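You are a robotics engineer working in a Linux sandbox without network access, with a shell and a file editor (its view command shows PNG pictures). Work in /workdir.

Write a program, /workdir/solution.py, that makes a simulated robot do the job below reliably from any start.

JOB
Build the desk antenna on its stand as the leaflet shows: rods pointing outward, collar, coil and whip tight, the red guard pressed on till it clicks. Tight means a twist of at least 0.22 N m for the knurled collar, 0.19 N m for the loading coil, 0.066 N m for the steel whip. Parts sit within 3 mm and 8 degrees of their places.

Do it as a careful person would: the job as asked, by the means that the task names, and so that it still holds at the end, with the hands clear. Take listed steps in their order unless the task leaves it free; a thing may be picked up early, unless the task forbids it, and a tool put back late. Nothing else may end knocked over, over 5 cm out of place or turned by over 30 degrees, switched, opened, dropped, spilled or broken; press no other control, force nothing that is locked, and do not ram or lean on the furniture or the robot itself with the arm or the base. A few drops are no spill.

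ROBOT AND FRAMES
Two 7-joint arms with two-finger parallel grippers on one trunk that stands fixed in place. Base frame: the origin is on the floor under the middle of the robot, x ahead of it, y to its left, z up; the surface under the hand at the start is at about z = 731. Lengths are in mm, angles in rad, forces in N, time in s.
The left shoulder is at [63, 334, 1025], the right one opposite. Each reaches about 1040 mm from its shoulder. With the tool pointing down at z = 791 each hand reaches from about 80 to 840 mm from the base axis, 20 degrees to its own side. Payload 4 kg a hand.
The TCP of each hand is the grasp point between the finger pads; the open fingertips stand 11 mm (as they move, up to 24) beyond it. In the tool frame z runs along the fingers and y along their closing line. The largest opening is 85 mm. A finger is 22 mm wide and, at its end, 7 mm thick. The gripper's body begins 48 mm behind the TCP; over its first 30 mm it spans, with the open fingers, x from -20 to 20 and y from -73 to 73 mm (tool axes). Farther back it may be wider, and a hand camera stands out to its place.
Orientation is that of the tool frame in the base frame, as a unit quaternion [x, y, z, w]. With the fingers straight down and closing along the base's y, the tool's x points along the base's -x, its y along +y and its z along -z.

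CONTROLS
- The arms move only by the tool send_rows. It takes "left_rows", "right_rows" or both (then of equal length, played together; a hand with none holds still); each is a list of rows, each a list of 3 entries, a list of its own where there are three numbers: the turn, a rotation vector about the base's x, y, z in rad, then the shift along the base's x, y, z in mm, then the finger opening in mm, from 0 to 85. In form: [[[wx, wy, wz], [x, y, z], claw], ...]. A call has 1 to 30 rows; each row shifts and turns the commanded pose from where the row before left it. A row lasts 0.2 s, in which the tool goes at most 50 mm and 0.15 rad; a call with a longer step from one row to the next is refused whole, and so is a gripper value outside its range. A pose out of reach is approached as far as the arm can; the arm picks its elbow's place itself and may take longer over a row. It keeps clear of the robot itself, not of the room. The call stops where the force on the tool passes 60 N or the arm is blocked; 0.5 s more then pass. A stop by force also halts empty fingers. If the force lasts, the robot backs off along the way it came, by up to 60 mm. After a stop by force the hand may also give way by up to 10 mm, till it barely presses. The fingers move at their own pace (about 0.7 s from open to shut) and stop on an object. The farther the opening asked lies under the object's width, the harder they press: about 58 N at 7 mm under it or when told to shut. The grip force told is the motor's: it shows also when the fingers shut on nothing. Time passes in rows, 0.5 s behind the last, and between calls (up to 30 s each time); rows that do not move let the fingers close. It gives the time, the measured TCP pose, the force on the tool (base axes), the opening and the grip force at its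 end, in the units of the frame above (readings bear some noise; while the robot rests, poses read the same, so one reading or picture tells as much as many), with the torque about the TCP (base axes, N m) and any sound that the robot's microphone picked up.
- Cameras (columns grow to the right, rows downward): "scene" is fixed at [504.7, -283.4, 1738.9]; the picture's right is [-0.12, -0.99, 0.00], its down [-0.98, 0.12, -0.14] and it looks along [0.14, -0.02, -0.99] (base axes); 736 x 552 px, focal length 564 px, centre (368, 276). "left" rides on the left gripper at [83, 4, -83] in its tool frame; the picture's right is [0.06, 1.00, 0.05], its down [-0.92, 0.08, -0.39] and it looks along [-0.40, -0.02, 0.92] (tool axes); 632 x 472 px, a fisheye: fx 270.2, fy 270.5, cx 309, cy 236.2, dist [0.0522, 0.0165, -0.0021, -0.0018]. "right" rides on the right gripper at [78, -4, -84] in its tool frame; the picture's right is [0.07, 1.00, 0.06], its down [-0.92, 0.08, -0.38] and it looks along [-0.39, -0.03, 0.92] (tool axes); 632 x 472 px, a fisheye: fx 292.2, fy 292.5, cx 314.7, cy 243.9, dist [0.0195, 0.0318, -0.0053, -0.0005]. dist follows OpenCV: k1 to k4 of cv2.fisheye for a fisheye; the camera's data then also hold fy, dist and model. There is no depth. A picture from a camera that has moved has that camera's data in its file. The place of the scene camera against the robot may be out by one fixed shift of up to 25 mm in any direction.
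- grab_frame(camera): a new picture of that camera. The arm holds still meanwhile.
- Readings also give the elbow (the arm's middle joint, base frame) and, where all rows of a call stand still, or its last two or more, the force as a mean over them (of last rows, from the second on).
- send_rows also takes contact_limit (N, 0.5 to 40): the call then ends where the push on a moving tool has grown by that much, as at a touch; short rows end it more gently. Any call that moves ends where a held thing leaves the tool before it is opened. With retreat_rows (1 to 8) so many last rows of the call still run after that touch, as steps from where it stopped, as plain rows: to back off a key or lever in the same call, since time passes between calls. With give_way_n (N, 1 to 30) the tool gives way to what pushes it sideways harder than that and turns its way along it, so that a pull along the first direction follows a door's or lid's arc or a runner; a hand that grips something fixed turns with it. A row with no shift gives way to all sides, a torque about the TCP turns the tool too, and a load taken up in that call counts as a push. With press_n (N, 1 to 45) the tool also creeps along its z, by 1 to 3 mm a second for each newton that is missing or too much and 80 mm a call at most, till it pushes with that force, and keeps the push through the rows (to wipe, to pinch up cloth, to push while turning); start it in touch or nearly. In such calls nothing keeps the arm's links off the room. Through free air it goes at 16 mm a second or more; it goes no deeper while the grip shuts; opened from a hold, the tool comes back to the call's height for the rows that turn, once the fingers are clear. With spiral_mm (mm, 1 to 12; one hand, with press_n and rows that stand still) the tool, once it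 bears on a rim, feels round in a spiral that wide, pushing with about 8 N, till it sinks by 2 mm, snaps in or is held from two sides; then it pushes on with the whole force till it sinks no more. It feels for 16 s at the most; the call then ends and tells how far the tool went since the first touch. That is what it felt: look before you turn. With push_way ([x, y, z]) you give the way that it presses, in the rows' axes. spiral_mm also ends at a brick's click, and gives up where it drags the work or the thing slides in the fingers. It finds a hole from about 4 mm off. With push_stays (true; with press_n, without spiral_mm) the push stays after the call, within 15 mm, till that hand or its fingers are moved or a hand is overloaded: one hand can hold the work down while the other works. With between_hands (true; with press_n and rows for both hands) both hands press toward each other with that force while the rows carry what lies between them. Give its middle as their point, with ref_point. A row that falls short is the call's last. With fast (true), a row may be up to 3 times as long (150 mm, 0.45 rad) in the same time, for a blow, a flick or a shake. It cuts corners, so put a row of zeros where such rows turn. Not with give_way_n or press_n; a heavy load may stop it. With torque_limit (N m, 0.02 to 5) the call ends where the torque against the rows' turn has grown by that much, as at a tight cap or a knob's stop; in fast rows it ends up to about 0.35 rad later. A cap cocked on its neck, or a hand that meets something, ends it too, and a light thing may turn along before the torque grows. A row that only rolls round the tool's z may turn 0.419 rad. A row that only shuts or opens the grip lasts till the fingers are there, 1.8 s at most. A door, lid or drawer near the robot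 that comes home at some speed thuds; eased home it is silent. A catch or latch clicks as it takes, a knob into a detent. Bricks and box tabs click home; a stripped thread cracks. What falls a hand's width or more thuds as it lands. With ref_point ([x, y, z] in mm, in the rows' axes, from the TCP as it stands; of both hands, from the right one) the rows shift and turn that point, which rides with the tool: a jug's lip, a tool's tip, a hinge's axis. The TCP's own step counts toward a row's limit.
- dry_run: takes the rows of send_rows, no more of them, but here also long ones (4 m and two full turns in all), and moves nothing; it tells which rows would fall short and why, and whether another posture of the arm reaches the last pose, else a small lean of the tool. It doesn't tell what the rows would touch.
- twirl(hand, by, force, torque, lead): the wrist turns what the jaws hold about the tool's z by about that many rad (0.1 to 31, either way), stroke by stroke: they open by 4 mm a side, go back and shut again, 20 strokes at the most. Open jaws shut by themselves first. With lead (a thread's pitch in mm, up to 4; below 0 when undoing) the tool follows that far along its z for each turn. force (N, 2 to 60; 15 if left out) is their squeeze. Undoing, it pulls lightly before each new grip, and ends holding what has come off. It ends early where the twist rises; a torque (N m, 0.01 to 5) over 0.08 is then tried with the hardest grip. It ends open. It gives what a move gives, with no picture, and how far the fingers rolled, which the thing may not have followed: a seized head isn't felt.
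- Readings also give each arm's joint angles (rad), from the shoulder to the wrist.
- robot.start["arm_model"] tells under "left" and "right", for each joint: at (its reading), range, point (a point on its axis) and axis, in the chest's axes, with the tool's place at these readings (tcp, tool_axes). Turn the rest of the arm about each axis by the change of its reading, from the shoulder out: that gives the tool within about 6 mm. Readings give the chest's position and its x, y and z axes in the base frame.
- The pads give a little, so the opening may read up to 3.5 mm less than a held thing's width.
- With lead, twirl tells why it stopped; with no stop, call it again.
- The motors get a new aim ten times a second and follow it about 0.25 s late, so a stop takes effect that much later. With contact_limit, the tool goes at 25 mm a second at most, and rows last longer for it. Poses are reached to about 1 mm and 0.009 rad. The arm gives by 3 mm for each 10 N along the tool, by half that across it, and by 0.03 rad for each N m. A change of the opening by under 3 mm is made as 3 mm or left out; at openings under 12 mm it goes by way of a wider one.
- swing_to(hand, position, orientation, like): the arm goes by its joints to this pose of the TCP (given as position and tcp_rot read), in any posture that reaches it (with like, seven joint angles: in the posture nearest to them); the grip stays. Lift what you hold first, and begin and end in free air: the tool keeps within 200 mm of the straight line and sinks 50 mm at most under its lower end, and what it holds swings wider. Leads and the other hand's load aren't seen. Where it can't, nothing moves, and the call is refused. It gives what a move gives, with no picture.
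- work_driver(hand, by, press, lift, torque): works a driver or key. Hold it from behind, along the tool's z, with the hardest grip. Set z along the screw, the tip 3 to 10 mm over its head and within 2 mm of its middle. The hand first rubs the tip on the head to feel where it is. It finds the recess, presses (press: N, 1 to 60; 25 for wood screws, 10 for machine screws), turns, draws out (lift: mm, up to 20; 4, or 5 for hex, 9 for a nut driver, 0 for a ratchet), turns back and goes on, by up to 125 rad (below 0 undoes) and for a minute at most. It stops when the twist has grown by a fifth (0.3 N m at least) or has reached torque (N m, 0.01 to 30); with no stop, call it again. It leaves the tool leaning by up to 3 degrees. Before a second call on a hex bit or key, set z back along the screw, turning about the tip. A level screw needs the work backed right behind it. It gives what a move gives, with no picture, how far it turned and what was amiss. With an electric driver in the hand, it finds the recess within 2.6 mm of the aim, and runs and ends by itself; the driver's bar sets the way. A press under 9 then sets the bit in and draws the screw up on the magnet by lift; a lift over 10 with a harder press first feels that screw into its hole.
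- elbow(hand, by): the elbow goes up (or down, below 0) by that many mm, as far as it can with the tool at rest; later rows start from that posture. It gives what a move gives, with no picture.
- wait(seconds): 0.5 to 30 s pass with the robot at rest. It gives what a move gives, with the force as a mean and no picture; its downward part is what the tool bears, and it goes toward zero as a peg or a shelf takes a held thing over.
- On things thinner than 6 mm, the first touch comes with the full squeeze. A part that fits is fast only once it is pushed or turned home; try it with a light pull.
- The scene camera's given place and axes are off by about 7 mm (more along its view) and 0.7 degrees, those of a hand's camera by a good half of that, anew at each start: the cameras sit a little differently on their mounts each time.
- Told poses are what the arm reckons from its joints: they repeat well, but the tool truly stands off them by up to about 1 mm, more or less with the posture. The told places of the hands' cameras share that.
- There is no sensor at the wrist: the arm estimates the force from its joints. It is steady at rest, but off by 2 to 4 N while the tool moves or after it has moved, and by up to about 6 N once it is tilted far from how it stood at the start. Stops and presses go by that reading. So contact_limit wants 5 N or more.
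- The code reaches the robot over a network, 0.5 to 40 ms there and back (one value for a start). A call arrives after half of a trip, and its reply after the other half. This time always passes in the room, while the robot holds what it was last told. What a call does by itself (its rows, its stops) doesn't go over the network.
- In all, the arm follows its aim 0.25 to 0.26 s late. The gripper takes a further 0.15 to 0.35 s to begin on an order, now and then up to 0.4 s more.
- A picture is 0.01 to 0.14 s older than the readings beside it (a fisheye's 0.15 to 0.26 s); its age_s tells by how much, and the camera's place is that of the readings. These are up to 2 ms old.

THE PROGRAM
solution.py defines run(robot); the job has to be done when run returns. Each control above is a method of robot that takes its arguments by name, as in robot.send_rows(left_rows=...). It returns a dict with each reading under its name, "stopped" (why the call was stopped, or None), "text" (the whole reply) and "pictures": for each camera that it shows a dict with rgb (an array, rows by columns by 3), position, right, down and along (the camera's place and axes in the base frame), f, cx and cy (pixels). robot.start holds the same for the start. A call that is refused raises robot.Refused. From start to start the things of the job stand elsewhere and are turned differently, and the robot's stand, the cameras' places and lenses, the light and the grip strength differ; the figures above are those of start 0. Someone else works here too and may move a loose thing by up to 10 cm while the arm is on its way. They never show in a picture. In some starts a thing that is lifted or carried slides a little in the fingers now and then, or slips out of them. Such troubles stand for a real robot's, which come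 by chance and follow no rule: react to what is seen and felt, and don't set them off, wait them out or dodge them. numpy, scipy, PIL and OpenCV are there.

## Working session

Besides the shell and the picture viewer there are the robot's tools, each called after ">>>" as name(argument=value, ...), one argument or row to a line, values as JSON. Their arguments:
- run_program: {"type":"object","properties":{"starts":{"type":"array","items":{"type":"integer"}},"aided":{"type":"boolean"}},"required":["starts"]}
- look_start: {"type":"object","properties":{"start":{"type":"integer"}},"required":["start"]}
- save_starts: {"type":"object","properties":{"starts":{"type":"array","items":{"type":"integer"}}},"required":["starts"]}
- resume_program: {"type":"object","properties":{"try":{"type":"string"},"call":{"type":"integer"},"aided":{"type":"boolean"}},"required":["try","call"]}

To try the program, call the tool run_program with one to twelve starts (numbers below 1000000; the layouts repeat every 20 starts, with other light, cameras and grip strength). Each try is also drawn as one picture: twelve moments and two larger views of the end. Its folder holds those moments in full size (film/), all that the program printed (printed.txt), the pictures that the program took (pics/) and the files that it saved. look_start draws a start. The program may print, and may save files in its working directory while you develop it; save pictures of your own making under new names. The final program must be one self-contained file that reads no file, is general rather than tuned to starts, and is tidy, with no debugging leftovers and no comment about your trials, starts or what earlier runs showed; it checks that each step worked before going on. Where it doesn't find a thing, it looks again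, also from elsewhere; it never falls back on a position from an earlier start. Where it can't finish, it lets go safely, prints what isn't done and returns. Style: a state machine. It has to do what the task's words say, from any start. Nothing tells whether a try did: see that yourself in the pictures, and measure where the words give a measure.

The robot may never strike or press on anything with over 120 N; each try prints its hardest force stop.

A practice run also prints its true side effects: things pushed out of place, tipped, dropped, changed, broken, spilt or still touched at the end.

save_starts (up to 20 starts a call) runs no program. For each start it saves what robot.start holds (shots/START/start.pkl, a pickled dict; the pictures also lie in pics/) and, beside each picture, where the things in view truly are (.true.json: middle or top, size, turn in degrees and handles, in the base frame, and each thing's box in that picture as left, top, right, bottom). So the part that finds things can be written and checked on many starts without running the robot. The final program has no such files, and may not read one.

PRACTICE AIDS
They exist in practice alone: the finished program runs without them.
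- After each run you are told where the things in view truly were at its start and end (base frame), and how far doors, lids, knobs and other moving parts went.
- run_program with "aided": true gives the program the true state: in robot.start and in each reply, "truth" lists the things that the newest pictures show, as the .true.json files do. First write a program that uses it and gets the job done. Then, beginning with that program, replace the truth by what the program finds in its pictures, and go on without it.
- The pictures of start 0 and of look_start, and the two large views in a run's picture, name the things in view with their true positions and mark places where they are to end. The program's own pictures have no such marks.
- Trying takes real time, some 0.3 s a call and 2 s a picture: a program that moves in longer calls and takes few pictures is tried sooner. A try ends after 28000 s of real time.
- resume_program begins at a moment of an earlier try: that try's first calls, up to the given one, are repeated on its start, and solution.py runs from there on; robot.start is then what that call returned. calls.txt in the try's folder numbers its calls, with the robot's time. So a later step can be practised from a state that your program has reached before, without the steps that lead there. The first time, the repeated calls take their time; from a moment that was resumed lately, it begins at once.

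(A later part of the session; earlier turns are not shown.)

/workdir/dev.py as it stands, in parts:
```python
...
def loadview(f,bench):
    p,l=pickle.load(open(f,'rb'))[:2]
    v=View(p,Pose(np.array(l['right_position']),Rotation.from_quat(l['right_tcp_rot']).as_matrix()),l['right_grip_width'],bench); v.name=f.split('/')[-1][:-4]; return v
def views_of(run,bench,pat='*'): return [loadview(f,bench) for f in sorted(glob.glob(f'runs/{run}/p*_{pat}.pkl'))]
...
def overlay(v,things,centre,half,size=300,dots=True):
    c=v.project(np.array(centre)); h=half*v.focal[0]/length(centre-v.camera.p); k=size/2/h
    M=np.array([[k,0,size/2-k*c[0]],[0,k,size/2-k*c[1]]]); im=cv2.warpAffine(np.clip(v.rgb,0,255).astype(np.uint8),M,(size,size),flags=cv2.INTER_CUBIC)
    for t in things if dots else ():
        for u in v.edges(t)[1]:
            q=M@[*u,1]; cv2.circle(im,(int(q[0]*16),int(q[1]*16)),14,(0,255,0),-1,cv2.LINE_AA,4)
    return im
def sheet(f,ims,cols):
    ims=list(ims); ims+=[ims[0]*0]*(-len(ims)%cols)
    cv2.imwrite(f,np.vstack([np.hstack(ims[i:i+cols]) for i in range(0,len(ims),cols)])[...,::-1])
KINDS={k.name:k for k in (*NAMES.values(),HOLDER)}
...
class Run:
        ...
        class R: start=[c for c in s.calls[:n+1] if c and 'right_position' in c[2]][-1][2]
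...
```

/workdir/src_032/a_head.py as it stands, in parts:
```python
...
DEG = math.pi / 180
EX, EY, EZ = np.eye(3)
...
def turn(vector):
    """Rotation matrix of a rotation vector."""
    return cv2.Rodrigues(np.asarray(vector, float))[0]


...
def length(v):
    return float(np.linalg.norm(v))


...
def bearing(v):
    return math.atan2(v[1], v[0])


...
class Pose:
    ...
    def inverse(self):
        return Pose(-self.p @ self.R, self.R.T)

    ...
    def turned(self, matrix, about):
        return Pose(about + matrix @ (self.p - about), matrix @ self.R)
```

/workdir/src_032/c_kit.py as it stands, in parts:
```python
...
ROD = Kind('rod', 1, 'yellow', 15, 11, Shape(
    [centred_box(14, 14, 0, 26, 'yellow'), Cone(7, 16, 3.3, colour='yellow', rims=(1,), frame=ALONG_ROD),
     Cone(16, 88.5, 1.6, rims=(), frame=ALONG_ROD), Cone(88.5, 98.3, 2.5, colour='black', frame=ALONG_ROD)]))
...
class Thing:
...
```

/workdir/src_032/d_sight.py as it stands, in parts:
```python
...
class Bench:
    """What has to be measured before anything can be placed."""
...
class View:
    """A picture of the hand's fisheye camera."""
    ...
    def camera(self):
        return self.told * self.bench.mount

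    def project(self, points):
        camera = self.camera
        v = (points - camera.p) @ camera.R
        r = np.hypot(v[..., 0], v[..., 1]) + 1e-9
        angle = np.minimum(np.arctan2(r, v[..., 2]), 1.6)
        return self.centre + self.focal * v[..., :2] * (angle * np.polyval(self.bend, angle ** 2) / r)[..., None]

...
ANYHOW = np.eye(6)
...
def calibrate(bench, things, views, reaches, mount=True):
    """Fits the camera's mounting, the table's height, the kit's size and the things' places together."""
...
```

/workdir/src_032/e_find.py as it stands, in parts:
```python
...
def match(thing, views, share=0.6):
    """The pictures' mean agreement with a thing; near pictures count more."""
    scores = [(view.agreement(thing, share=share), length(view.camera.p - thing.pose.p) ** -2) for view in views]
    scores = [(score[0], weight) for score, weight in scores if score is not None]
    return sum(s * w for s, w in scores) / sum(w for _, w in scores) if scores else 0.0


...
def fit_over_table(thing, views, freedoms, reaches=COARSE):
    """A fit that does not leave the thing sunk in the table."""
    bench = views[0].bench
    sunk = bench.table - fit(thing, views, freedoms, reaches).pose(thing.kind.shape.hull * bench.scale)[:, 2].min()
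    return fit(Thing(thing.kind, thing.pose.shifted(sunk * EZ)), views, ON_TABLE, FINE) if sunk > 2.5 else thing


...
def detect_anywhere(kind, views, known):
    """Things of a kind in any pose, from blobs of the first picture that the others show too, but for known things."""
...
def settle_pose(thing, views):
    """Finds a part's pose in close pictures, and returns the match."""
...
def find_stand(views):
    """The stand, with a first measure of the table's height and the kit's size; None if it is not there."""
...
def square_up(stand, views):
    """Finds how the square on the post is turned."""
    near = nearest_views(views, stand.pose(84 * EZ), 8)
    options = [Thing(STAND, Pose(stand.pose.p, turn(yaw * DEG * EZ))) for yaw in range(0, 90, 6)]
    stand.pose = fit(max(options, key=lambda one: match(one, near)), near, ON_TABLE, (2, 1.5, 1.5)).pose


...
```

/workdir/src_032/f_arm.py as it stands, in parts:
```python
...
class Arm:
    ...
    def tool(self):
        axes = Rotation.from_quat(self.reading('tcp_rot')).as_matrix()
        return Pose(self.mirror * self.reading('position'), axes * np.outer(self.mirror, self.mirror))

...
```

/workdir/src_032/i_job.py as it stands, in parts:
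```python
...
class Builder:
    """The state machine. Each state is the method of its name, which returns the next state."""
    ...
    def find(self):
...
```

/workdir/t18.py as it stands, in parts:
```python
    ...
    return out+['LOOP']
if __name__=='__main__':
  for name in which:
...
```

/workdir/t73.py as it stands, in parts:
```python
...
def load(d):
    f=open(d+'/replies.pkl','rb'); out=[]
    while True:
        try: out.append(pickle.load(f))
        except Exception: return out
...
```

View /workdir/runs/032_start157/film.png

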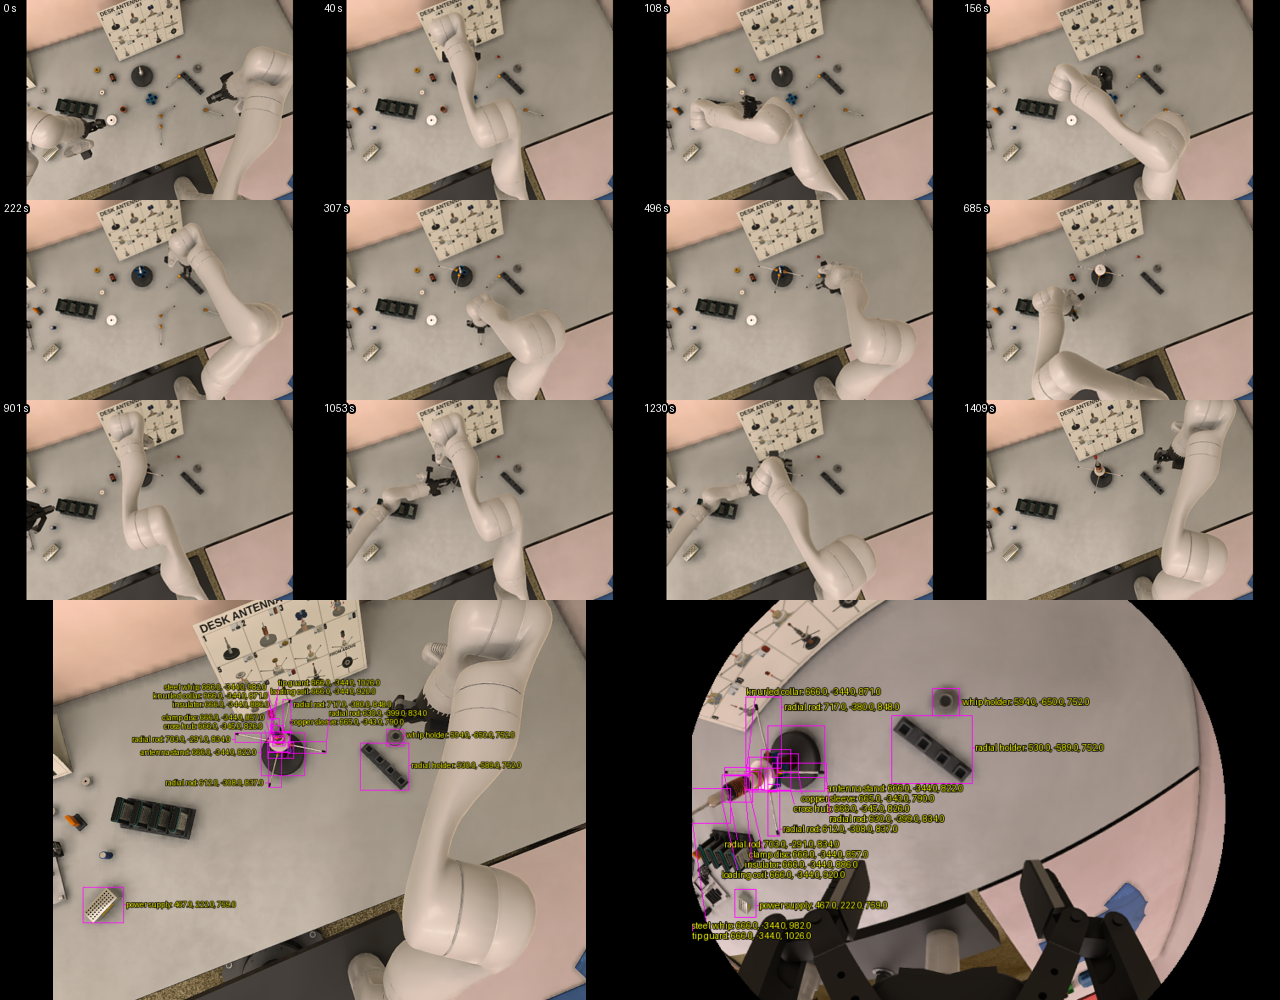

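View /workdir/runs/032_start151/film.png

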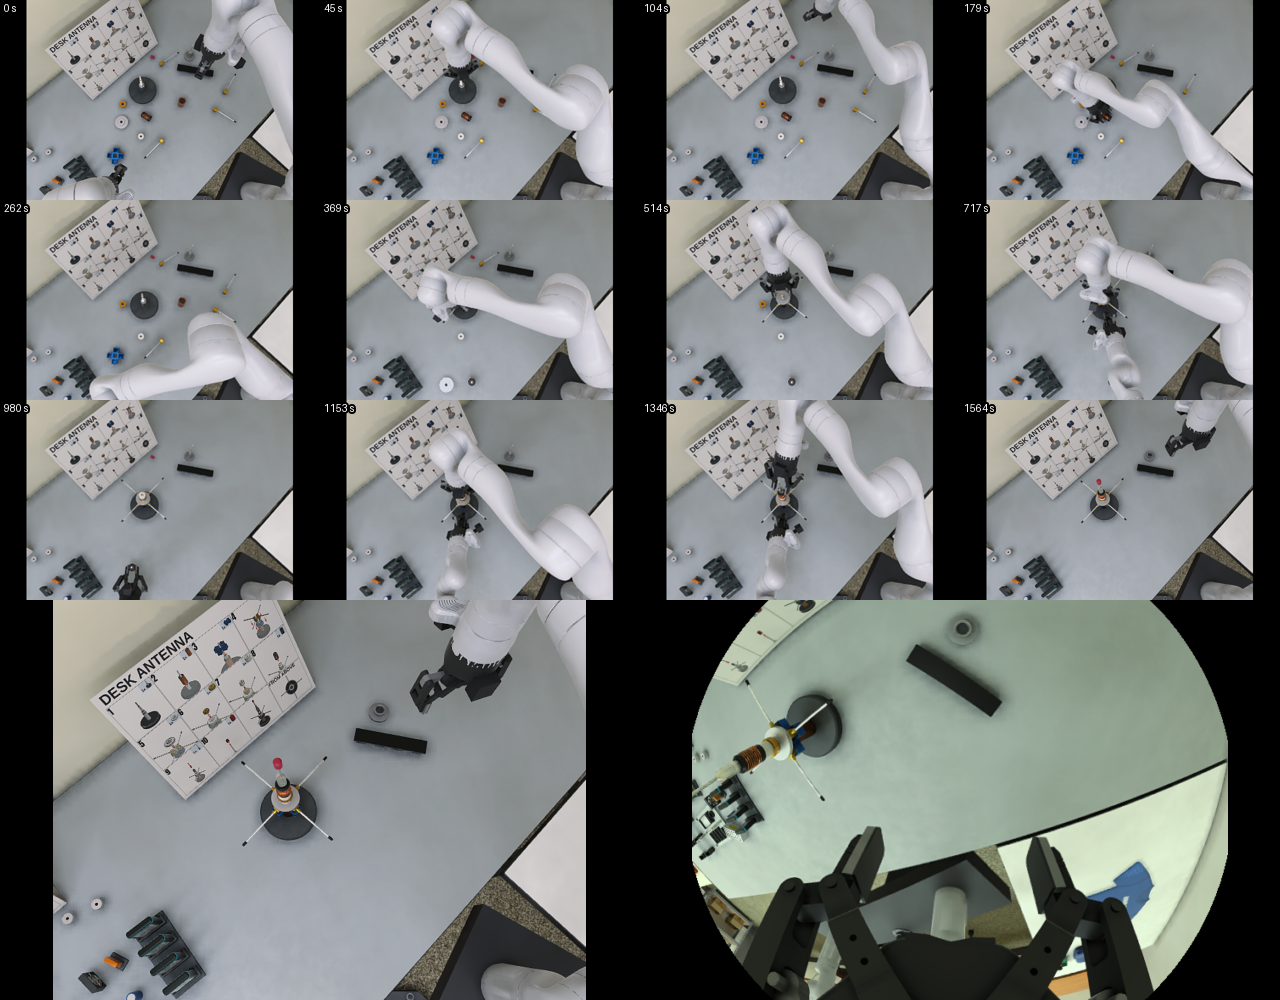

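```bash
cd /workdir && ls runs/032_start157 runs/032_start157/film; ls runs/032_start157/pics | head -8; ls runs/032_start157/pics | wc -l; sed -n 100,112p runs/032_start157/calls.txt | cut -c1-300; cat runs/032_start157/pics/050_right.json; awk '{print $2,$3}' runs/032_start158/calls.txt | sort | uniq -c | sort -rn | head -3
```

```text
runs/032_start157:
calls.txt
film
film.png
pics
printed.txt
solution.py

runs/032_start157/film:
00_0s.png
01_40s.png
02_108s.png
03_156s.png
04_222s.png
05_307s.png
06_496s.png
07_685s.png
08_901s.png
09_1053s.png
10_1230s.png
11_1409s.png
000_left.json
000_left.png
000_right.json
000_right.png
000_scene.json
000_scene.png
010_right.json
010_right.png
350
100 179.7 s send_rows
101 180.4 s send_rows
102 181.2 s send_rows
103 187.7 s send_rows
104 191.2 s send_rows
105 192.5 s send_rows
106 194.7 s send_rows
107 194.7 s grab_frame
108 197.7 s send_rows
109 197.7 s dry_run
110 202.1 s send_rows
111 202.1 s grab_frame
112 202.9 s send_rows
{"position": [709.7, -284.5, 1027.1], "right": [0.7684, -0.6393, 0.0308], "down": [-0.5961, -0.6973, 0.398], "along": [-0.233, -0.3242, -0.9169], "f": 275.9, "cx": 308.2, "cy": 246.0, "fy": 276.2, "dist": [0.0111, 0.0154, -0.001, 0.0001], "model": "fisheye", "age_s": 0.223}      9 876.0 s
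      9 872.0 s
      9 871.0 s
```

```bash
cd /workdir && cat > crop.py <<'E'
# crop.py run from to x y z half [size] : crops of the program's pictures about a point
from dev import *
import json
run,a,b=sys.argv[1],int(sys.argv[2]),int(sys.argv[3]); P=np.array(list(map(float,sys.argv[4:7]))); half=float(sys.argv[7]); size=int(sys.argv[8]) if sys.argv[8:] else 200
def jview(f,bench=None):
    p=json.load(open(f[:-4]+'.json')); p['rgb']=cv2.imread(f)[...,::-1]
    return View(p,Pose(np.array([0,0,5000.])),85,bench or Bench())
if __name__=='__main__':
    ims=[]
    for f in sorted(glob.glob(f'runs/{run}/pics/*_right.png'),key=lambda f:int(f.split('/')[-1].split('_')[0])):
        n=int(f.split('/')[-1].split('_')[0])
        if a<=n<=b:
            v=jview(f); c=v.project(P)
            if length(c-v.centre)<290 and 20<c[1]<450 and length(v.camera.p-P)<400:
                im=overlay(v,[],P,half,size); cv2.putText(im,str(n),(3,14),0,0.5,(255,255,0),1); ims.append(im)
    print(len(ims)); sheet('v/o.png',ims,1400//size)
E
grep grab runs/032_start157/calls.txt | awk '$2>290 && $2<720{printf "%s:%s ",$1,$2}'; echo; ls runs/032_start157/pics | grep right.png | tr -d '_right.png' | tr '\n' ' ' | cut -c1-700; awk '{print $4}' runs/032_start158/calls.txt | sort | uniq -c
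```

```text
172:299.5 176:304.6 182:310.6 186:316.9 197:329.5 201:334.3 205:344.7 215:357.5 218:359.7 221:365.4 225:374.3 228:379.7 232:396.6 242:409.2 245:411.4 248:417.1 252:425.9 255:431.4 259:448.7 269:461.3 272:463.5 275:469.3 279:478.1 282:483.6 286:499.4 291:505.0 295:511.2 304:530.4 309:535.7 313:543.1 320:556.2 328:563.9 332:569.5 341:585.2 345:589.7 350:598.5 360:609.2 363:611.6 364:612.3 365:613.0 369:620.2 370:620.9 374:626.5 378:631.7 382:638.2 392:652.3 395:655.4 399:661.9 402:665.8 406:671.5 414:686.3 417:690.5 422:700.0 
000 010 013 017 020 023 027 030 036 039 043 046 050 053 057 062 066 071 075 082 098 104 108 115 128 133 140 143 148 152 156 160 164 169 177 182 185 189 201 205 212 216 228 232 237 247 250 254 258 261 266 276 279 283 287 290 295 305 308 312 316 319 324 329 333 343 348 352 360 368 372 382 386 391 401 404 405 406 411 412 416 420 424 435 438 442 445 449 458 461 466 478 485 492 500 508 520 534 538 540 542 544 547 549 559 564 566 568 570 572 574 576 585 589 591 593 595 597 600 617 621 624 628 638 642 645 649 655 666 671 678 682 686 702 708 720 725 727 729 732 749 753 760 762 766 773 776 783 788 794 804 811 817 823 829 836 842 848 855 863 869 876 886 893 909 917 919 921 940 945 954 958 966 
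   4506 dry_run
    172 grab_frame
    850 send_rows
      2 swing_to
      3 wait
```

```bash
cd /workdir && python3 crop.py 032_start157 391 520 668 -347 835 55 230
```

```text
17
```

View /workdir/v/o.png

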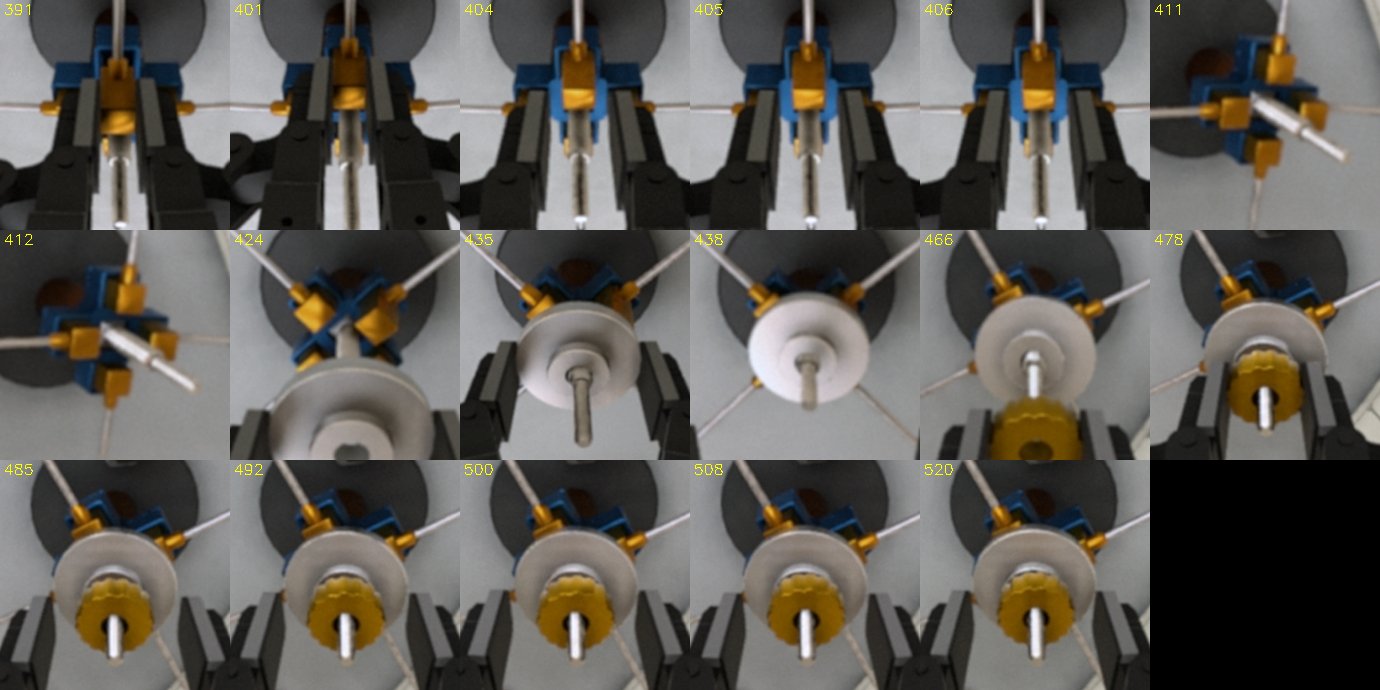

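```bash
cd /workdir && cat > t76.py <<'E'
from dev import *
import json
def jview(f,bench=None):
    p=json.load(open(f[:-4]+'.json')); p['rgb']=cv2.imread(f)[...,::-1]
    return View(p,Pose(np.array([0,0,5000.])),85,bench or Bench())
ims=[]
for n in (216,237,247,261,266,295,324,329,333,343,348,352,360,368,372,382,386,391):
    v=jview(f'runs/032_start157/pics/{n:03d}_right.png')
    im=np.clip(v.rgb,0,255).astype(np.uint8)[150:390,190:430].copy(); im=cv2.resize(im,(232,232)); cv2.putText(im,str(n),(3,14),0,0.5,(255,255,0),1); ims.append(im)
sheet('v/o.png',ims,6)
E
python3 t76.py; sed -n 345,366p runs/032_start157/calls.txt | tr '\n' ';'
```

```text
345 589.7 s grab_frame;346 591.0 s send_rows;347 591.2 s dry_run;348 597.7 s send_rows;349 598.5 s send_rows;350 598.5 s grab_frame;351 599.5 s send_rows;352 600.2 s send_rows;353 601.0 s send_rows;354 601.7 s send_rows;355 602.4 s send_rows;356 603.2 s send_rows;357 603.9 s send_rows;358 607.5 s send_rows;359 609.2 s send_rows;360 609.2 s grab_frame;361 610.4 s send_rows;362 611.5 s send_rows;363 611.6 s grab_frame;364 612.3 s grab_frame;365 613.0 s grab_frame;366 615.5 s send_rows;
```

View /workdir/v/o.png

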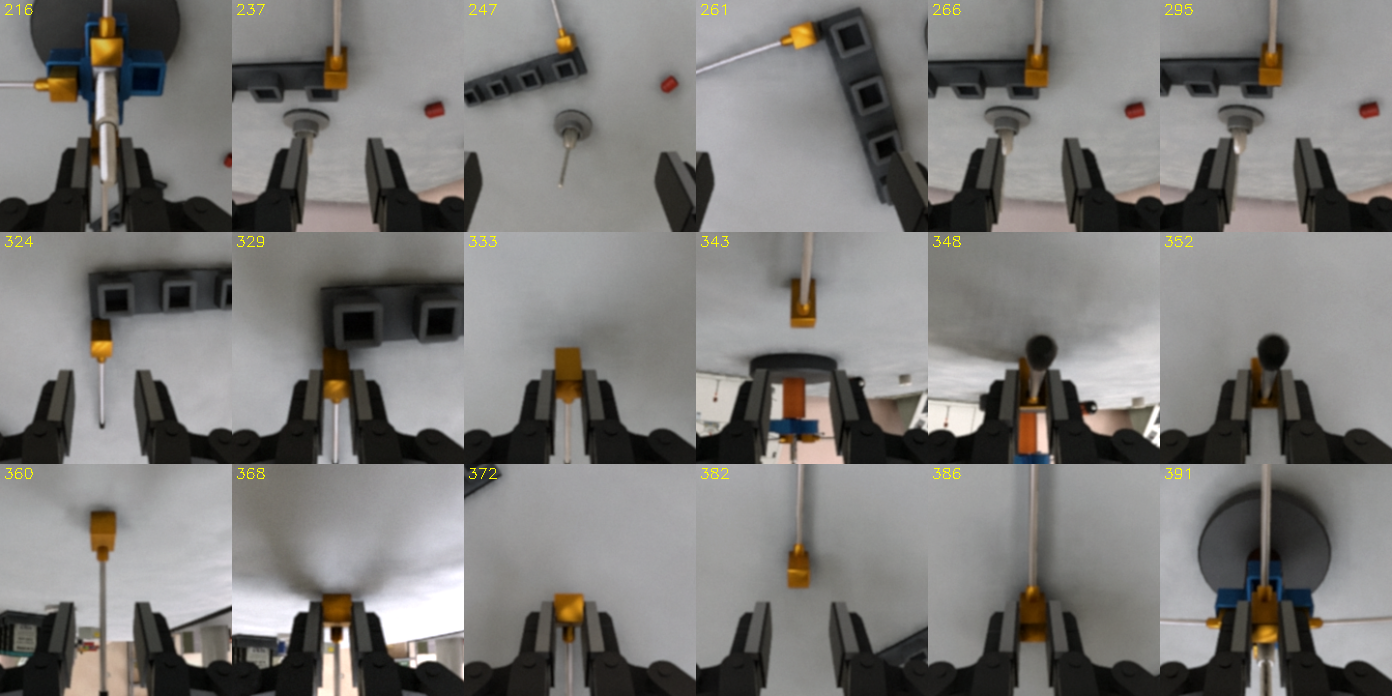

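```bash
cd /workdir && cat > t77.py <<'E'
from dev import *
import json
def jview(f,bench=None):
    p=json.load(open(f[:-4]+'.json')); p['rgb']=cv2.imread(f)[...,::-1]
    return View(p,Pose(np.array([0,0,5000.])),85,bench or Bench())
ims=[]
for n in (404,411,424,435,438,466,621,917):
    v=jview(f'runs/032_start157/pics/{n:03d}_right.png')
    im=overlay(v,[],np.array([683,-356,842.]),32,340); cv2.putText(im,str(n),(3,14),0,0.5,(255,255,0),1); ims.append(im); print(n,v.camera.p)
sheet('v/o.png',ims,4)
for n in (333,352,360,368,372,382,386,391,401,404):
    v=jview(f'runs/032_start157/pics/{n:03d}_right.png'); print(n,v.camera.p,v.camera.R[:,2])
E
python3 t77.py
```

```text
404 [ 764.2 -415.8  966.6]
411 [ 611.1 -232.9 1021.7]
424 [ 748.6 -332.3 1012.2]
435 [ 748.5 -330.6  956.8]
438 [ 748.8 -330.6 1021.6]
466 [ 629.7 -274.  1014.9]
621 [ 686.5 -205.2  886.5]
917 [ 617.  -239.4 1001.4]
333 [ 565.7 -399.7  865. ] [-0.46 -0.31 -0.83]
352 [ 440.2 -385.7  915.6] [-0.04 -0.36 -0.93]
360 [ 440.4 -534.9  811.5] [-0.05  0.93 -0.36]
368 [ 440.3 -532.8  764.8] [-0.04  0.93 -0.36]
372 [ 431.7 -460.4  919.4] [-0.13 -0.33 -0.94]
382 [ 453.  -384.6  900. ] [-0.08 -0.48 -0.88]
386 [ 453.9 -383.1  855.3] [-0.09 -0.47 -0.88]
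391 [ 763.1 -415.7  957.2] [-0.41  0.25 -0.88]
401 [ 764.7 -416.   941.3] [-0.42  0.24 -0.88]
404 [ 764.2 -415.8  966.6] [-0.42  0.24 -0.88]
```

View /workdir/v/o.png

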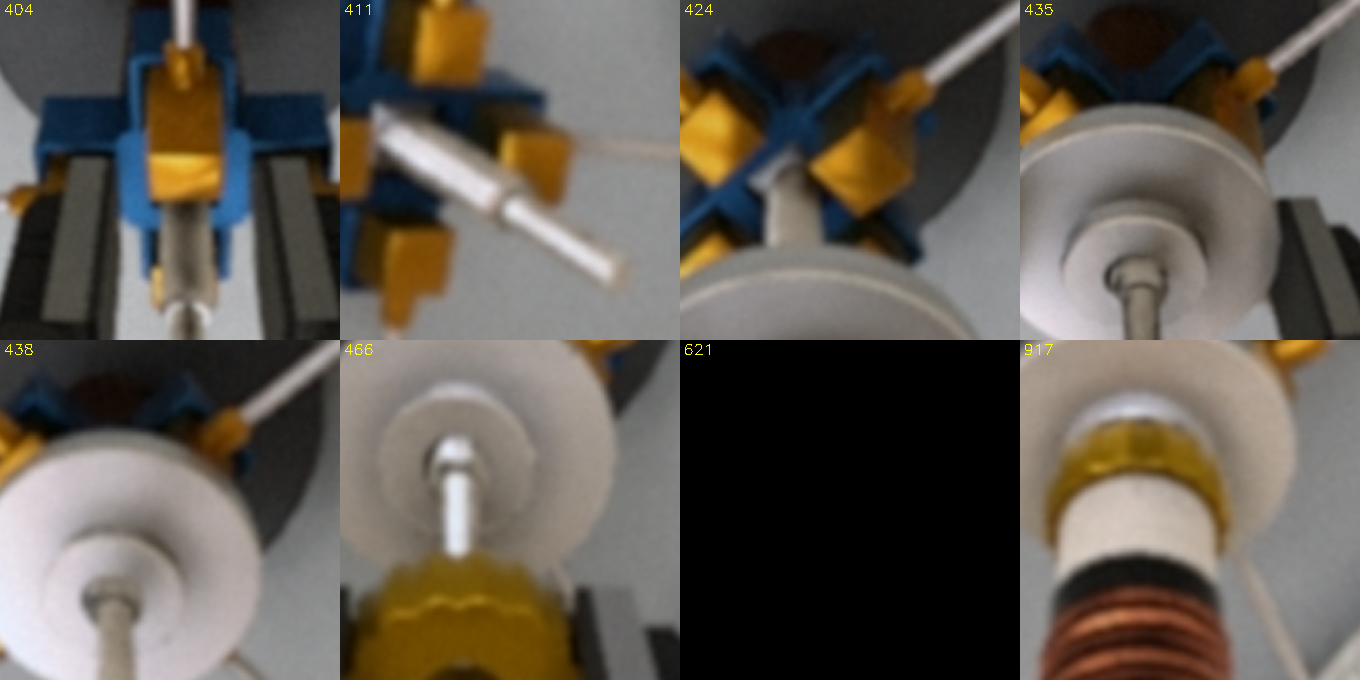

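>>> save_starts(
  starts=[157],
)

```text
shots/157: start.pkl, pics/000_scene.true.json, pics/000_right.true.json, pics/000_left.true.json
```

```bash
cd /workdir && python3 -c "
import json
for t in json.load(open('shots/157/pics/000_scene.true.json')):
    if 'rod' in t['name'] or 'holder' in t['name']: print({k:v for k,v in t.items() if k!='box'})
" | cut -c1-260; cat > fr.py <<'E'
# pictures of a run of the final program
from dev import *
import json
class Final:
    def __init__(s,run):
        s.run=run; st=pickle.load(open(f"shots/{run.split('start')[1]}/start.pkl",'rb')); p=st['pictures']['right']
        s.mount=s.cam(p).inverse()*Pose(np.array(st['right_position']),Rotation.from_quat(st['right_tcp_rot']).as_matrix())
        s.nums=sorted(int(f.split('/')[-1].split('_')[0]) for f in glob.glob(f'runs/{run}/pics/*_right.png'))[1:]; s.start=st
    @staticmethod
    def cam(p): return Pose(np.array(p['position'],float),np.array([p['right'],p['down'],p['along']],float).T)
    def view(s,n,bench,opening=85):
        f=f'runs/{s.run}/pics/{n:03d}_right'; p=json.load(open(f+'.json')); p['rgb']=cv2.imread(f+'.png')[...,::-1]
        return View(p,s.cam(p)*s.mount,opening,bench)
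    def found(s):
        f=f'v/found_{s.run}.pkl'
        if not os.path.exists(f):
            class R: start=s.start
            B=Builder(R()); B.views=[s.view(n,B.bench) for n in s.nums[:7]]; B.stand=find_stand(B.views)
            B.views+=[s.view(n,B.bench,0) for n in s.nums[7:14]]; calibrate(B.bench,[B.stand],B.views,(12,9,6,4,3)); square_up(B.stand,B.views); B.find(); b=B.bench
            pickle.dump(((b.mount.p,b.mount.R,b.table,b.scale),[(t.kind.name,t.pose.p,t.pose.R) for t in B.room.things]),open(f,'wb'))
        (p,R,z,k),th=pickle.load(open(f,'rb'))
        return Bench(Pose(p,R),z,k),[Thing(KINDS[k],Pose(p,R)) for k,p,R in th]
E
cat > t78.py <<'E'
from fr import *
F=Final('032_start157'); b,things=F.found(); print(b.table,b.scale)
rod=min(things,key=lambda t:length(t.pose.p-[589,-538,743])); print(rod.kind.name,rod.pose.p,bearing(rod.pose.R[:,0])/DEG)
ims=[]
for ns in ((152,156,160),(254,258,261),(283,287,290),(312,316,319)):
    V=[F.view(n,b) for n in ns]; t=Thing(ROD,rod.pose); s=settle_pose(t,V); print(ns,round(s,2),t.pose.p,t.pose.R[2],bearing(t.pose.R[:,0])/DEG)
    if ns[0] in(254,312): ims+=[overlay(v,[t],rod.pose([25,0,13]),50,440) for v in V]
sheet('v/o.png',ims,3)
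E
time python3 t78.py
```

```text
742.75750025304 0.9717407998540093
rod [ 588.44 -536.86  742.76] 105.29558430287128
(152, 156, 160) 0.5 [ 590.43 -539.68  743.52] [-0.21 -0.04  0.98] 107.87778430110262
(254, 258, 261) 0.48 [ 589.78 -540.79  744.45] [-0.21 -0.02  0.98] 107.8325851829004
(283, 287, 290) 0.49 [ 589.82 -541.01  744.74] [-0.21 -0.02  0.98] 107.79782640592457
(312, 316, 319) 0.49 [ 589.31 -541.28  744.75] [-0.21  0.01  0.98] 107.7704787026674Traceback (most recent call last):
  File "<string>", line 4, in <module>
    if 'rod' in t['name'] or 'holder' in t['name']: print({k:v for k,v in t.items() if k!='box'})
                ~^^^^^^^^
TypeError: string indices must be integers, not 'str'

real	0m53.279s
user	0m52.830s
sys	0m0.365s
```

View /workdir/v/o.png

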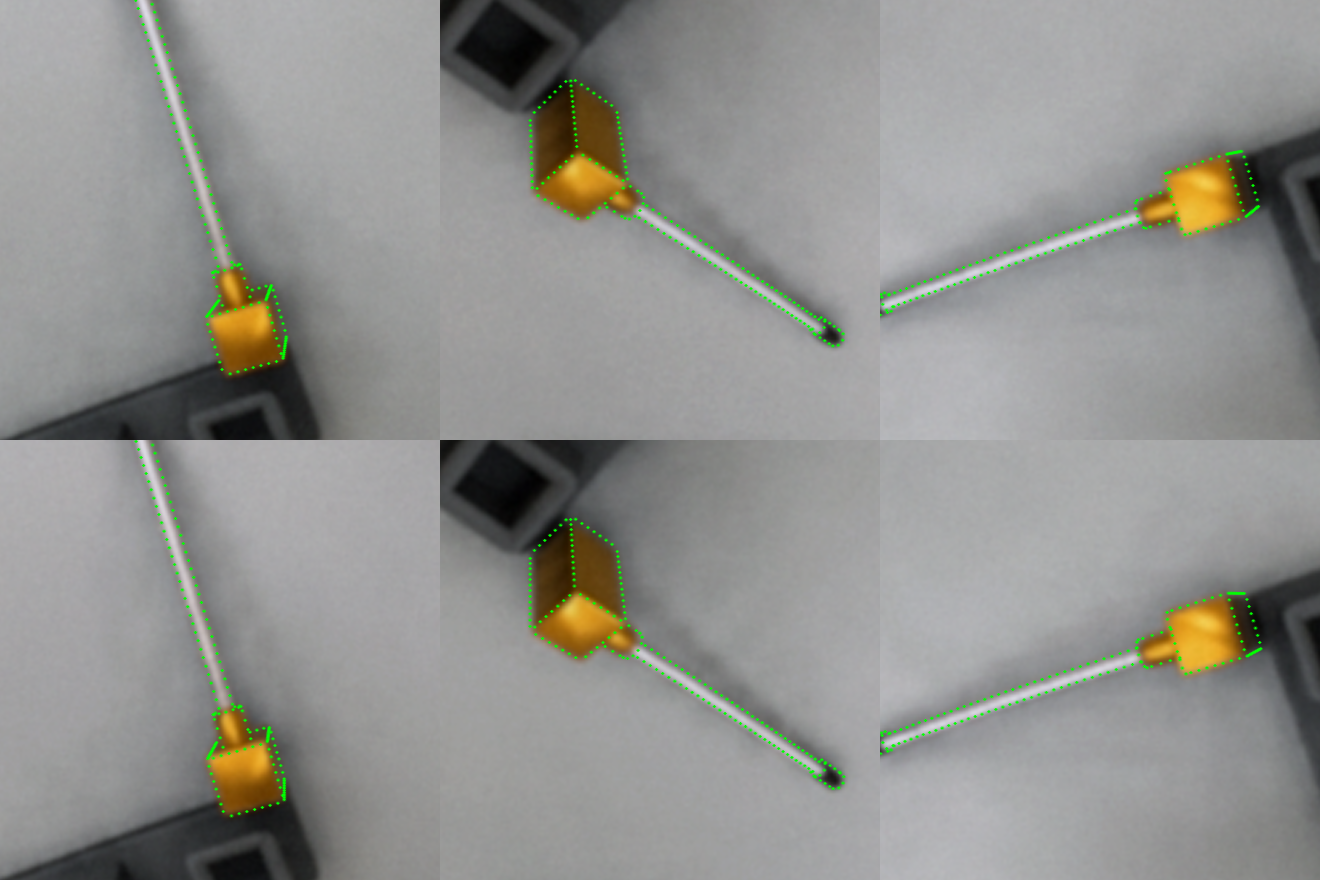

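```bash
cd /workdir && cat > t79.py <<'E'
from fr import *
F=Final('032_start157'); b,things=F.found()
rod=min(things,key=lambda t:length(t.pose.p-[589,-538,743])); others=[t for t in things if t is not rod]
print(F.nums[22:34])
for ns in ((143,140),(148,143,140)):
    V=[F.view(n,b) for n in ns]; print('old',match(rod,V))
    for s,t in detect_anywhere(ROD,V,others)[:2]:
        print(ns,round(s,2),t.pose.p,t.pose.R[2]); W=[F.view(n,b) for n in (152,156,160)]
        s=settle_pose(t,W); print('  ->',round(s,2),t.pose.p,t.pose.R[2])
        for roll in range(0,360,45):
            o=Thing(ROD,t.pose.turned(turn(roll*DEG*t.pose.R[:,0]),t.pose(21*b.scale*EZ))); o=fit_over_table(o,W,ANYHOW); print('     ',roll,round(match(o,W),2),o.pose.p,o.pose.R[2])
for n in (237,266,295,324,329,333,343,348): v=F.view(n,b); print(n,v.tool.p,v.tool.R[:,2])
E
time python3 t79.py
```

```text
[115, 128, 133, 140, 143, 148, 152, 156, 160, 164, 169, 177]
old 0.19809091060442574
(143, 140) 0.25 [ 569.84 -542.31  764.62] [-0.1   0.99 -0.11]
  -> 0.33 [ 590.01 -538.81  743.59] [-0.16 -0.03  0.99]
      0 0.5 [ 590.43 -539.68  743.52] [-0.21 -0.04  0.98]
      45 0.33 [ 583.06 -541.93  745.8 ] [-0.21  0.33  0.92]
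      90 0.28 [ 569.56 -541.98  766.45] [-0.19  0.96 -0.19]
      135 0.27 [ 572.03 -538.69  776.36] [-0.22  0.78 -0.58]
      180 0.29 [ 587.27 -532.57  782.4 ] [-0.19  0.   -0.98]
      225 0.26 [ 606.47 -529.39  769.06] [-0.2  -0.93 -0.3 ]
      270 0.26 [ 606.48 -529.43  769.07] [-0.2  -0.93 -0.3 ]
      315 0.24 [ 601.9  -535.11  750.78] [-0.23 -0.63  0.74]
old 0.20359161900236272
(148, 143, 140) 0.33 [ 588.81 -532.25  785.24] [-0.2  -0.09 -0.97]
  -> 0.29 [ 587.23 -532.43  782.5 ] [-0.19  0.   -0.98]
      0 0.29 [ 587.22 -532.46  782.49] [-0.19  0.   -0.98]
      45 0.26 [ 606.49 -529.39  769.05] [-0.2  -0.93 -0.3 ]
      90 0.26 [ 606.49 -529.41  769.07] [-0.2  -0.93 -0.3 ]
      135 0.24 [ 601.93 -535.14  750.79] [-0.23 -0.63  0.74]
      180 0.5 [ 590.44 -539.68  743.52] [-0.21 -0.04  0.98]
      225 0.32 [ 582.12 -542.24  746.53] [-0.22  0.38  0.9 ]
      270 0.28 [ 569.56 -541.99  766.3 ] [-0.19  0.96 -0.19]
      315 0.27 [ 572.02 -538.74  776.34] [-0.22  0.79 -0.58]
(148, 143, 140) 0.18 [ 589.79 -540.04  745.5 ] [0.   0.21 0.98]
  -> 0.51 [ 590.4  -539.53  743.51] [-0.2  -0.04  0.98]
      0 0.5 [ 590.44 -539.69  743.53] [-0.21 -0.04  0.98]
      45 0.33 [ 583.23 -541.88  745.67] [-0.21  0.32  0.92]
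      90 0.28 [ 569.58 -541.99  766.31] [-0.19  0.96 -0.19]
      135 0.27 [ 572.05 -538.72  776.36] [-0.22  0.79 -0.58]
      180 0.29 [ 587.21 -532.4   782.47] [-0.19  0.   -0.98]
      225 0.26 [ 606.48 -529.42  769.05] [-0.2  -0.93 -0.3 ]
      270 0.26 [ 606.49 -529.42  769.07] [-0.2  -0.93 -0.3 ]
      315 0.24 [ 601.93 -535.13  750.77] [-0.23 -0.63  0.74]
237 [ 583.37 -518.5   833.12] [ 0.17 -0.55 -0.81]
266 [ 582.79 -517.51  835.31] [ 0.14 -0.57 -0.81]
295 [ 582.57 -519.09  834.86] [ 0.13 -0.57 -0.81]
324 [ 588.34 -535.92  832.42] [-0.02 -0.04 -1.  ]
329 [ 588.55 -534.13  787.26] [-0.02 -0.03 -1.  ]
333 [ 481.61 -447.4   800.39] [-0.15 -0.08 -0.99]
343 [ 464.33 -459.59  817.94] [ 0.61  0.35 -0.71]
348 [ 463.27 -459.33  772.76] [ 0.61  0.36 -0.7 ]
real	0m16.345s
user	0m16.163s
sys	0m0.091s
```

```bash
cd /workdir && ls runs/032_start140/pics | grep right.png | tr -d '_right.png' | tail -22 | tr '\n' ' '; echo; ls runs/032_start153/pics | grep right.png | tr -d '_right.png' | tail -22 | tr '\n' ' '; python3 crop.py 032_start140 840 2000 606 -17 1032 28 140; cp v/o.png v/a.png; python3 crop.py 032_start153 775 2000 481 -268 1010 28 140; python3 -c "
import cv2,numpy as np
cv2.imwrite('v/o.png',np.vstack([cv2.imread('v/a.png'),cv2.imread('v/o.png')]))"; awk '{if($4=="dry_run"){c++; if(c==1)s=$1" "$2} else {if(c>20)print s,c,$2; c=0}}' runs/032_start158/calls.txt
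```

```text
801 807 811 821 825 830 833 836 841 844 847 851 854 857 862 866 871 881 888 892 904 932 
753 757 766 773 778 788 791 794 798 802 805 811 814 817 820 824 828 834 839 843 850 868 6
13
529 807.8 4033 885.4
4564 887.3 385 900.3
```

View /workdir/v/o.png

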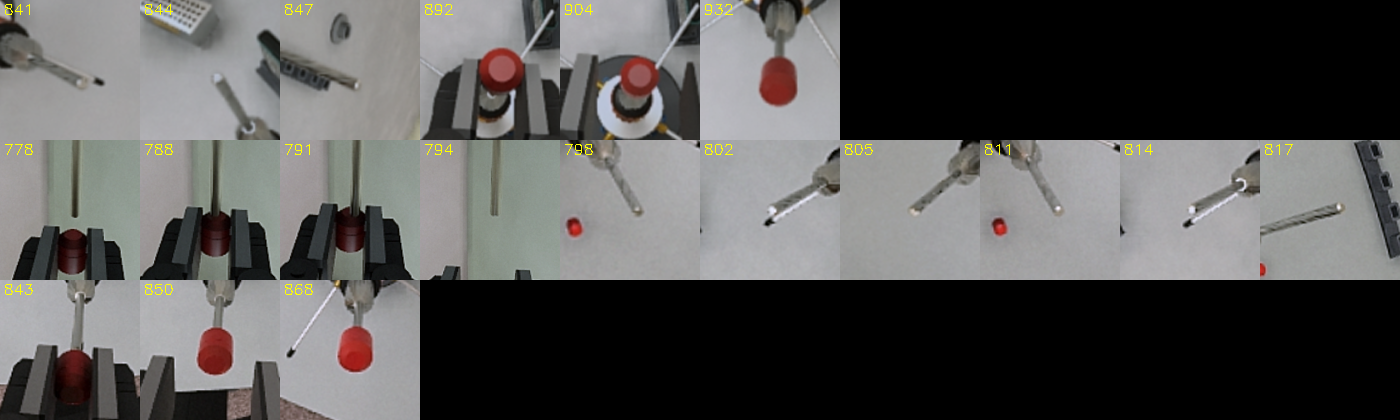

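```bash
cd /workdir && python3 crop.py 032_start140 811 826 606 -17 1036 26 280; cp v/o.png v/a.png; python3 crop.py 032_start153 775 792 481 -268 1014 26 280; cat > t80.py <<'E'
import cv2,numpy as np
a,b=cv2.imread('v/a.png'),cv2.imread('v/o.png')
for im,run,ns in ((a,140,(801,807)),(b,153,(766,773))):
    for i,n in enumerate(ns):
        p=cv2.imread(f'runs/032_start{run}/pics/{n:03d}_right.png'); y=200+60*i
        im[:,280*(3+i):280*(4+i)]=cv2.resize(p[y:y+100,260:360],(280,280),interpolation=cv2.INTER_CUBIC)
cv2.imwrite('v/o.png',np.vstack([a,b]))
E
python3 t80.py; grep -h "= choose guard.*mount=True" runs/02[6-9]*/log.txt runs/03*/log.txt | awk '{print $(NF-1)}' | tr '\n' ' '; for d in runs/02[6-9]* runs/03[01]*; do [ -f $d/log.txt ] && awk -v d=${d#runs/} '/^= choose guard/{c=$(NF-1)} /^> insert guard/{f=1; s=""} f&&/^= lower/{s=s" "$4} f&&/spiral/{s=s" sp"} f&&/^> (release|recover)/{f=0; printf "%s %s:%s %s; ",d,c,s,$2}' $d/log.txt; done | sed 's/_start/\//g; s/ release//g'
```

```text
3
3
0>90 25>65 25>65 40>50 15>75 25>65 30>60 10>80 60>30 40>50 0>90 0>90 0>90 0>90 0>90 25>65 5>85 35>55 35>55 0>90 35>55 15>75 15>75 35>55 35>55 35>55 30>60 5>5 30>60 20>70 20>70 0>90 0>90 35>55 0>90 20>70 35>55 10>80 60>30 40>50 0>90 35>55 25>65 37>5 0>90 45>45 15>75 20>70 40>50 40>50 35>55 25>65 30>60 25>65 0>90 0>90 35>55 35>55 35>55 0>90 20>70 35>55 10>80 35>55 60>30 026/0 0>90: 8.9 8.6 sp 0.6; 026/11 25>65: 2.7; 026/12 25>65: 2.4; 026/13 40>50: 1.7; 026/2 15>75: 0.8; 026/8 25>65: 2.7; 027/15 10>80: 1.5; 027/16 60>30: 9.4 3.0; 027/17 40>50: 1.9; 027/18 0>90: 0.8; 027/19 0>90: 1.1; 027/3 0>90: 2.4; 027/4 5>85: 3.1; 027/7 35>55: 2.3; 028/100 35>55: 1.6; 028/102 15>75: 9.1 3.8; 028/104 35>55: 3.5; 028/105 35>55: 2.8; 028/106 5>5: 8.3 8.1 sp 1.8; 028/108 30>60: 2.1; 028/112 20>70: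 1.5; 029/100 0>90: 2.5; 029/101 0>90: 1.8; 029/109 35>55: 7.8 2.3; 029/110 0>90: 2.4; 029/112 20>70: 4.7 4.6; 029/113 35>55: 8.7 8.6 sp 2.9; 029/114 10>80: 2.2; 029/116 60>30: 10.0 10.2 sp 2.4; 029/117 40>50: 7.6 0.4; 030/103 0>90: 1.3; 030/107 35>55: 2.6; 030/115 37>5: 12.7 12.6 sp -7.3; 030/120 45>45: -2.5; 030/122 15>75: 0.0; 030/124 40>50: 9.7 9.5 sp 1.1; 030/126 25>65: 1.7; 030/128 30>60: 2.7; 030/131 25>65: 2.2; 031/119 0>90: 9.5 9.2 sp 2.8; 031/121 0>90: 1.5; 031/123 35>55: 7.6 2.0; 031/127 35>55: 2.2; 031/129 35>55: 1.9; 031/130 0>90: 2.1; 031/132 20>70: 4.0; 031/133 35>55: 8.6 1.7; 031/134 35>55: 2.6; 031/136 60>30: 2.2; 
```

View /workdir/v/o.png

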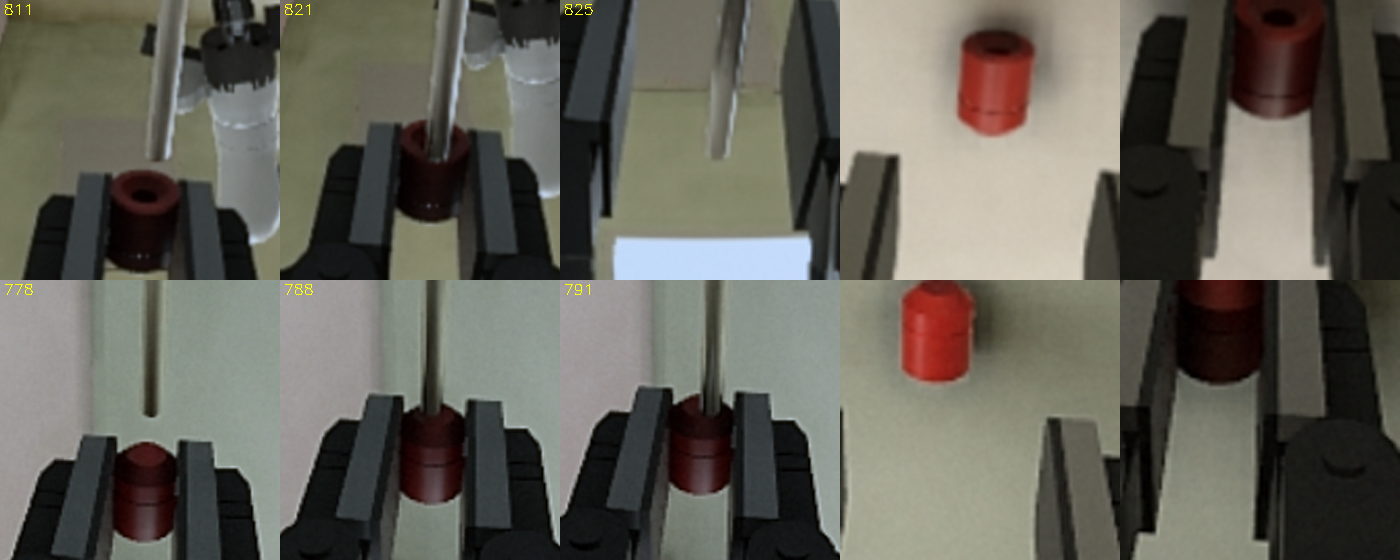

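>>> save_starts(
  starts=[140,142,144,145,146,148,151,153,155,158,159],
)

```text
shots/140: start.pkl, pics/000_scene.true.json, pics/000_right.true.json, pics/000_left.true.json
shots/142: start.pkl, pics/000_scene.true.json, pics/000_right.true.json, pics/000_left.true.json
shots/144: start.pkl, pics/000_scene.true.json, pics/000_right.true.json, pics/000_left.true.json
shots/145: start.pkl, pics/000_scene.true.json, pics/000_right.true.json, pics/000_left.true.json
shots/146: start.pkl, pics/000_scene.true.json, pics/000_right.true.json, pics/000_left.true.json
shots/148: start.pkl, pics/000_scene.true.json, pics/000_right.true.json, pics/000_left.true.json
shots/151: start.pkl, pics/000_scene.true.json, pics/000_right.true.json, pics/000_left.true.json
shots/153: start.pkl, pics/000_scene.true.json, pics/000_right.true.json, pics/000_left.true.json
shots/155: start.pkl, pics/000_scene.true.json, pics/000_right.true.json, pics/000_left.true.json
shots/158: start.pkl, pics/000_scene.true.json, pics/000_right.true.json, pics/000_left.true.json
shots/159: start.pkl, pics/000_scene.true.json, pics/000_right.true.json, pics/000_left.true.json
```

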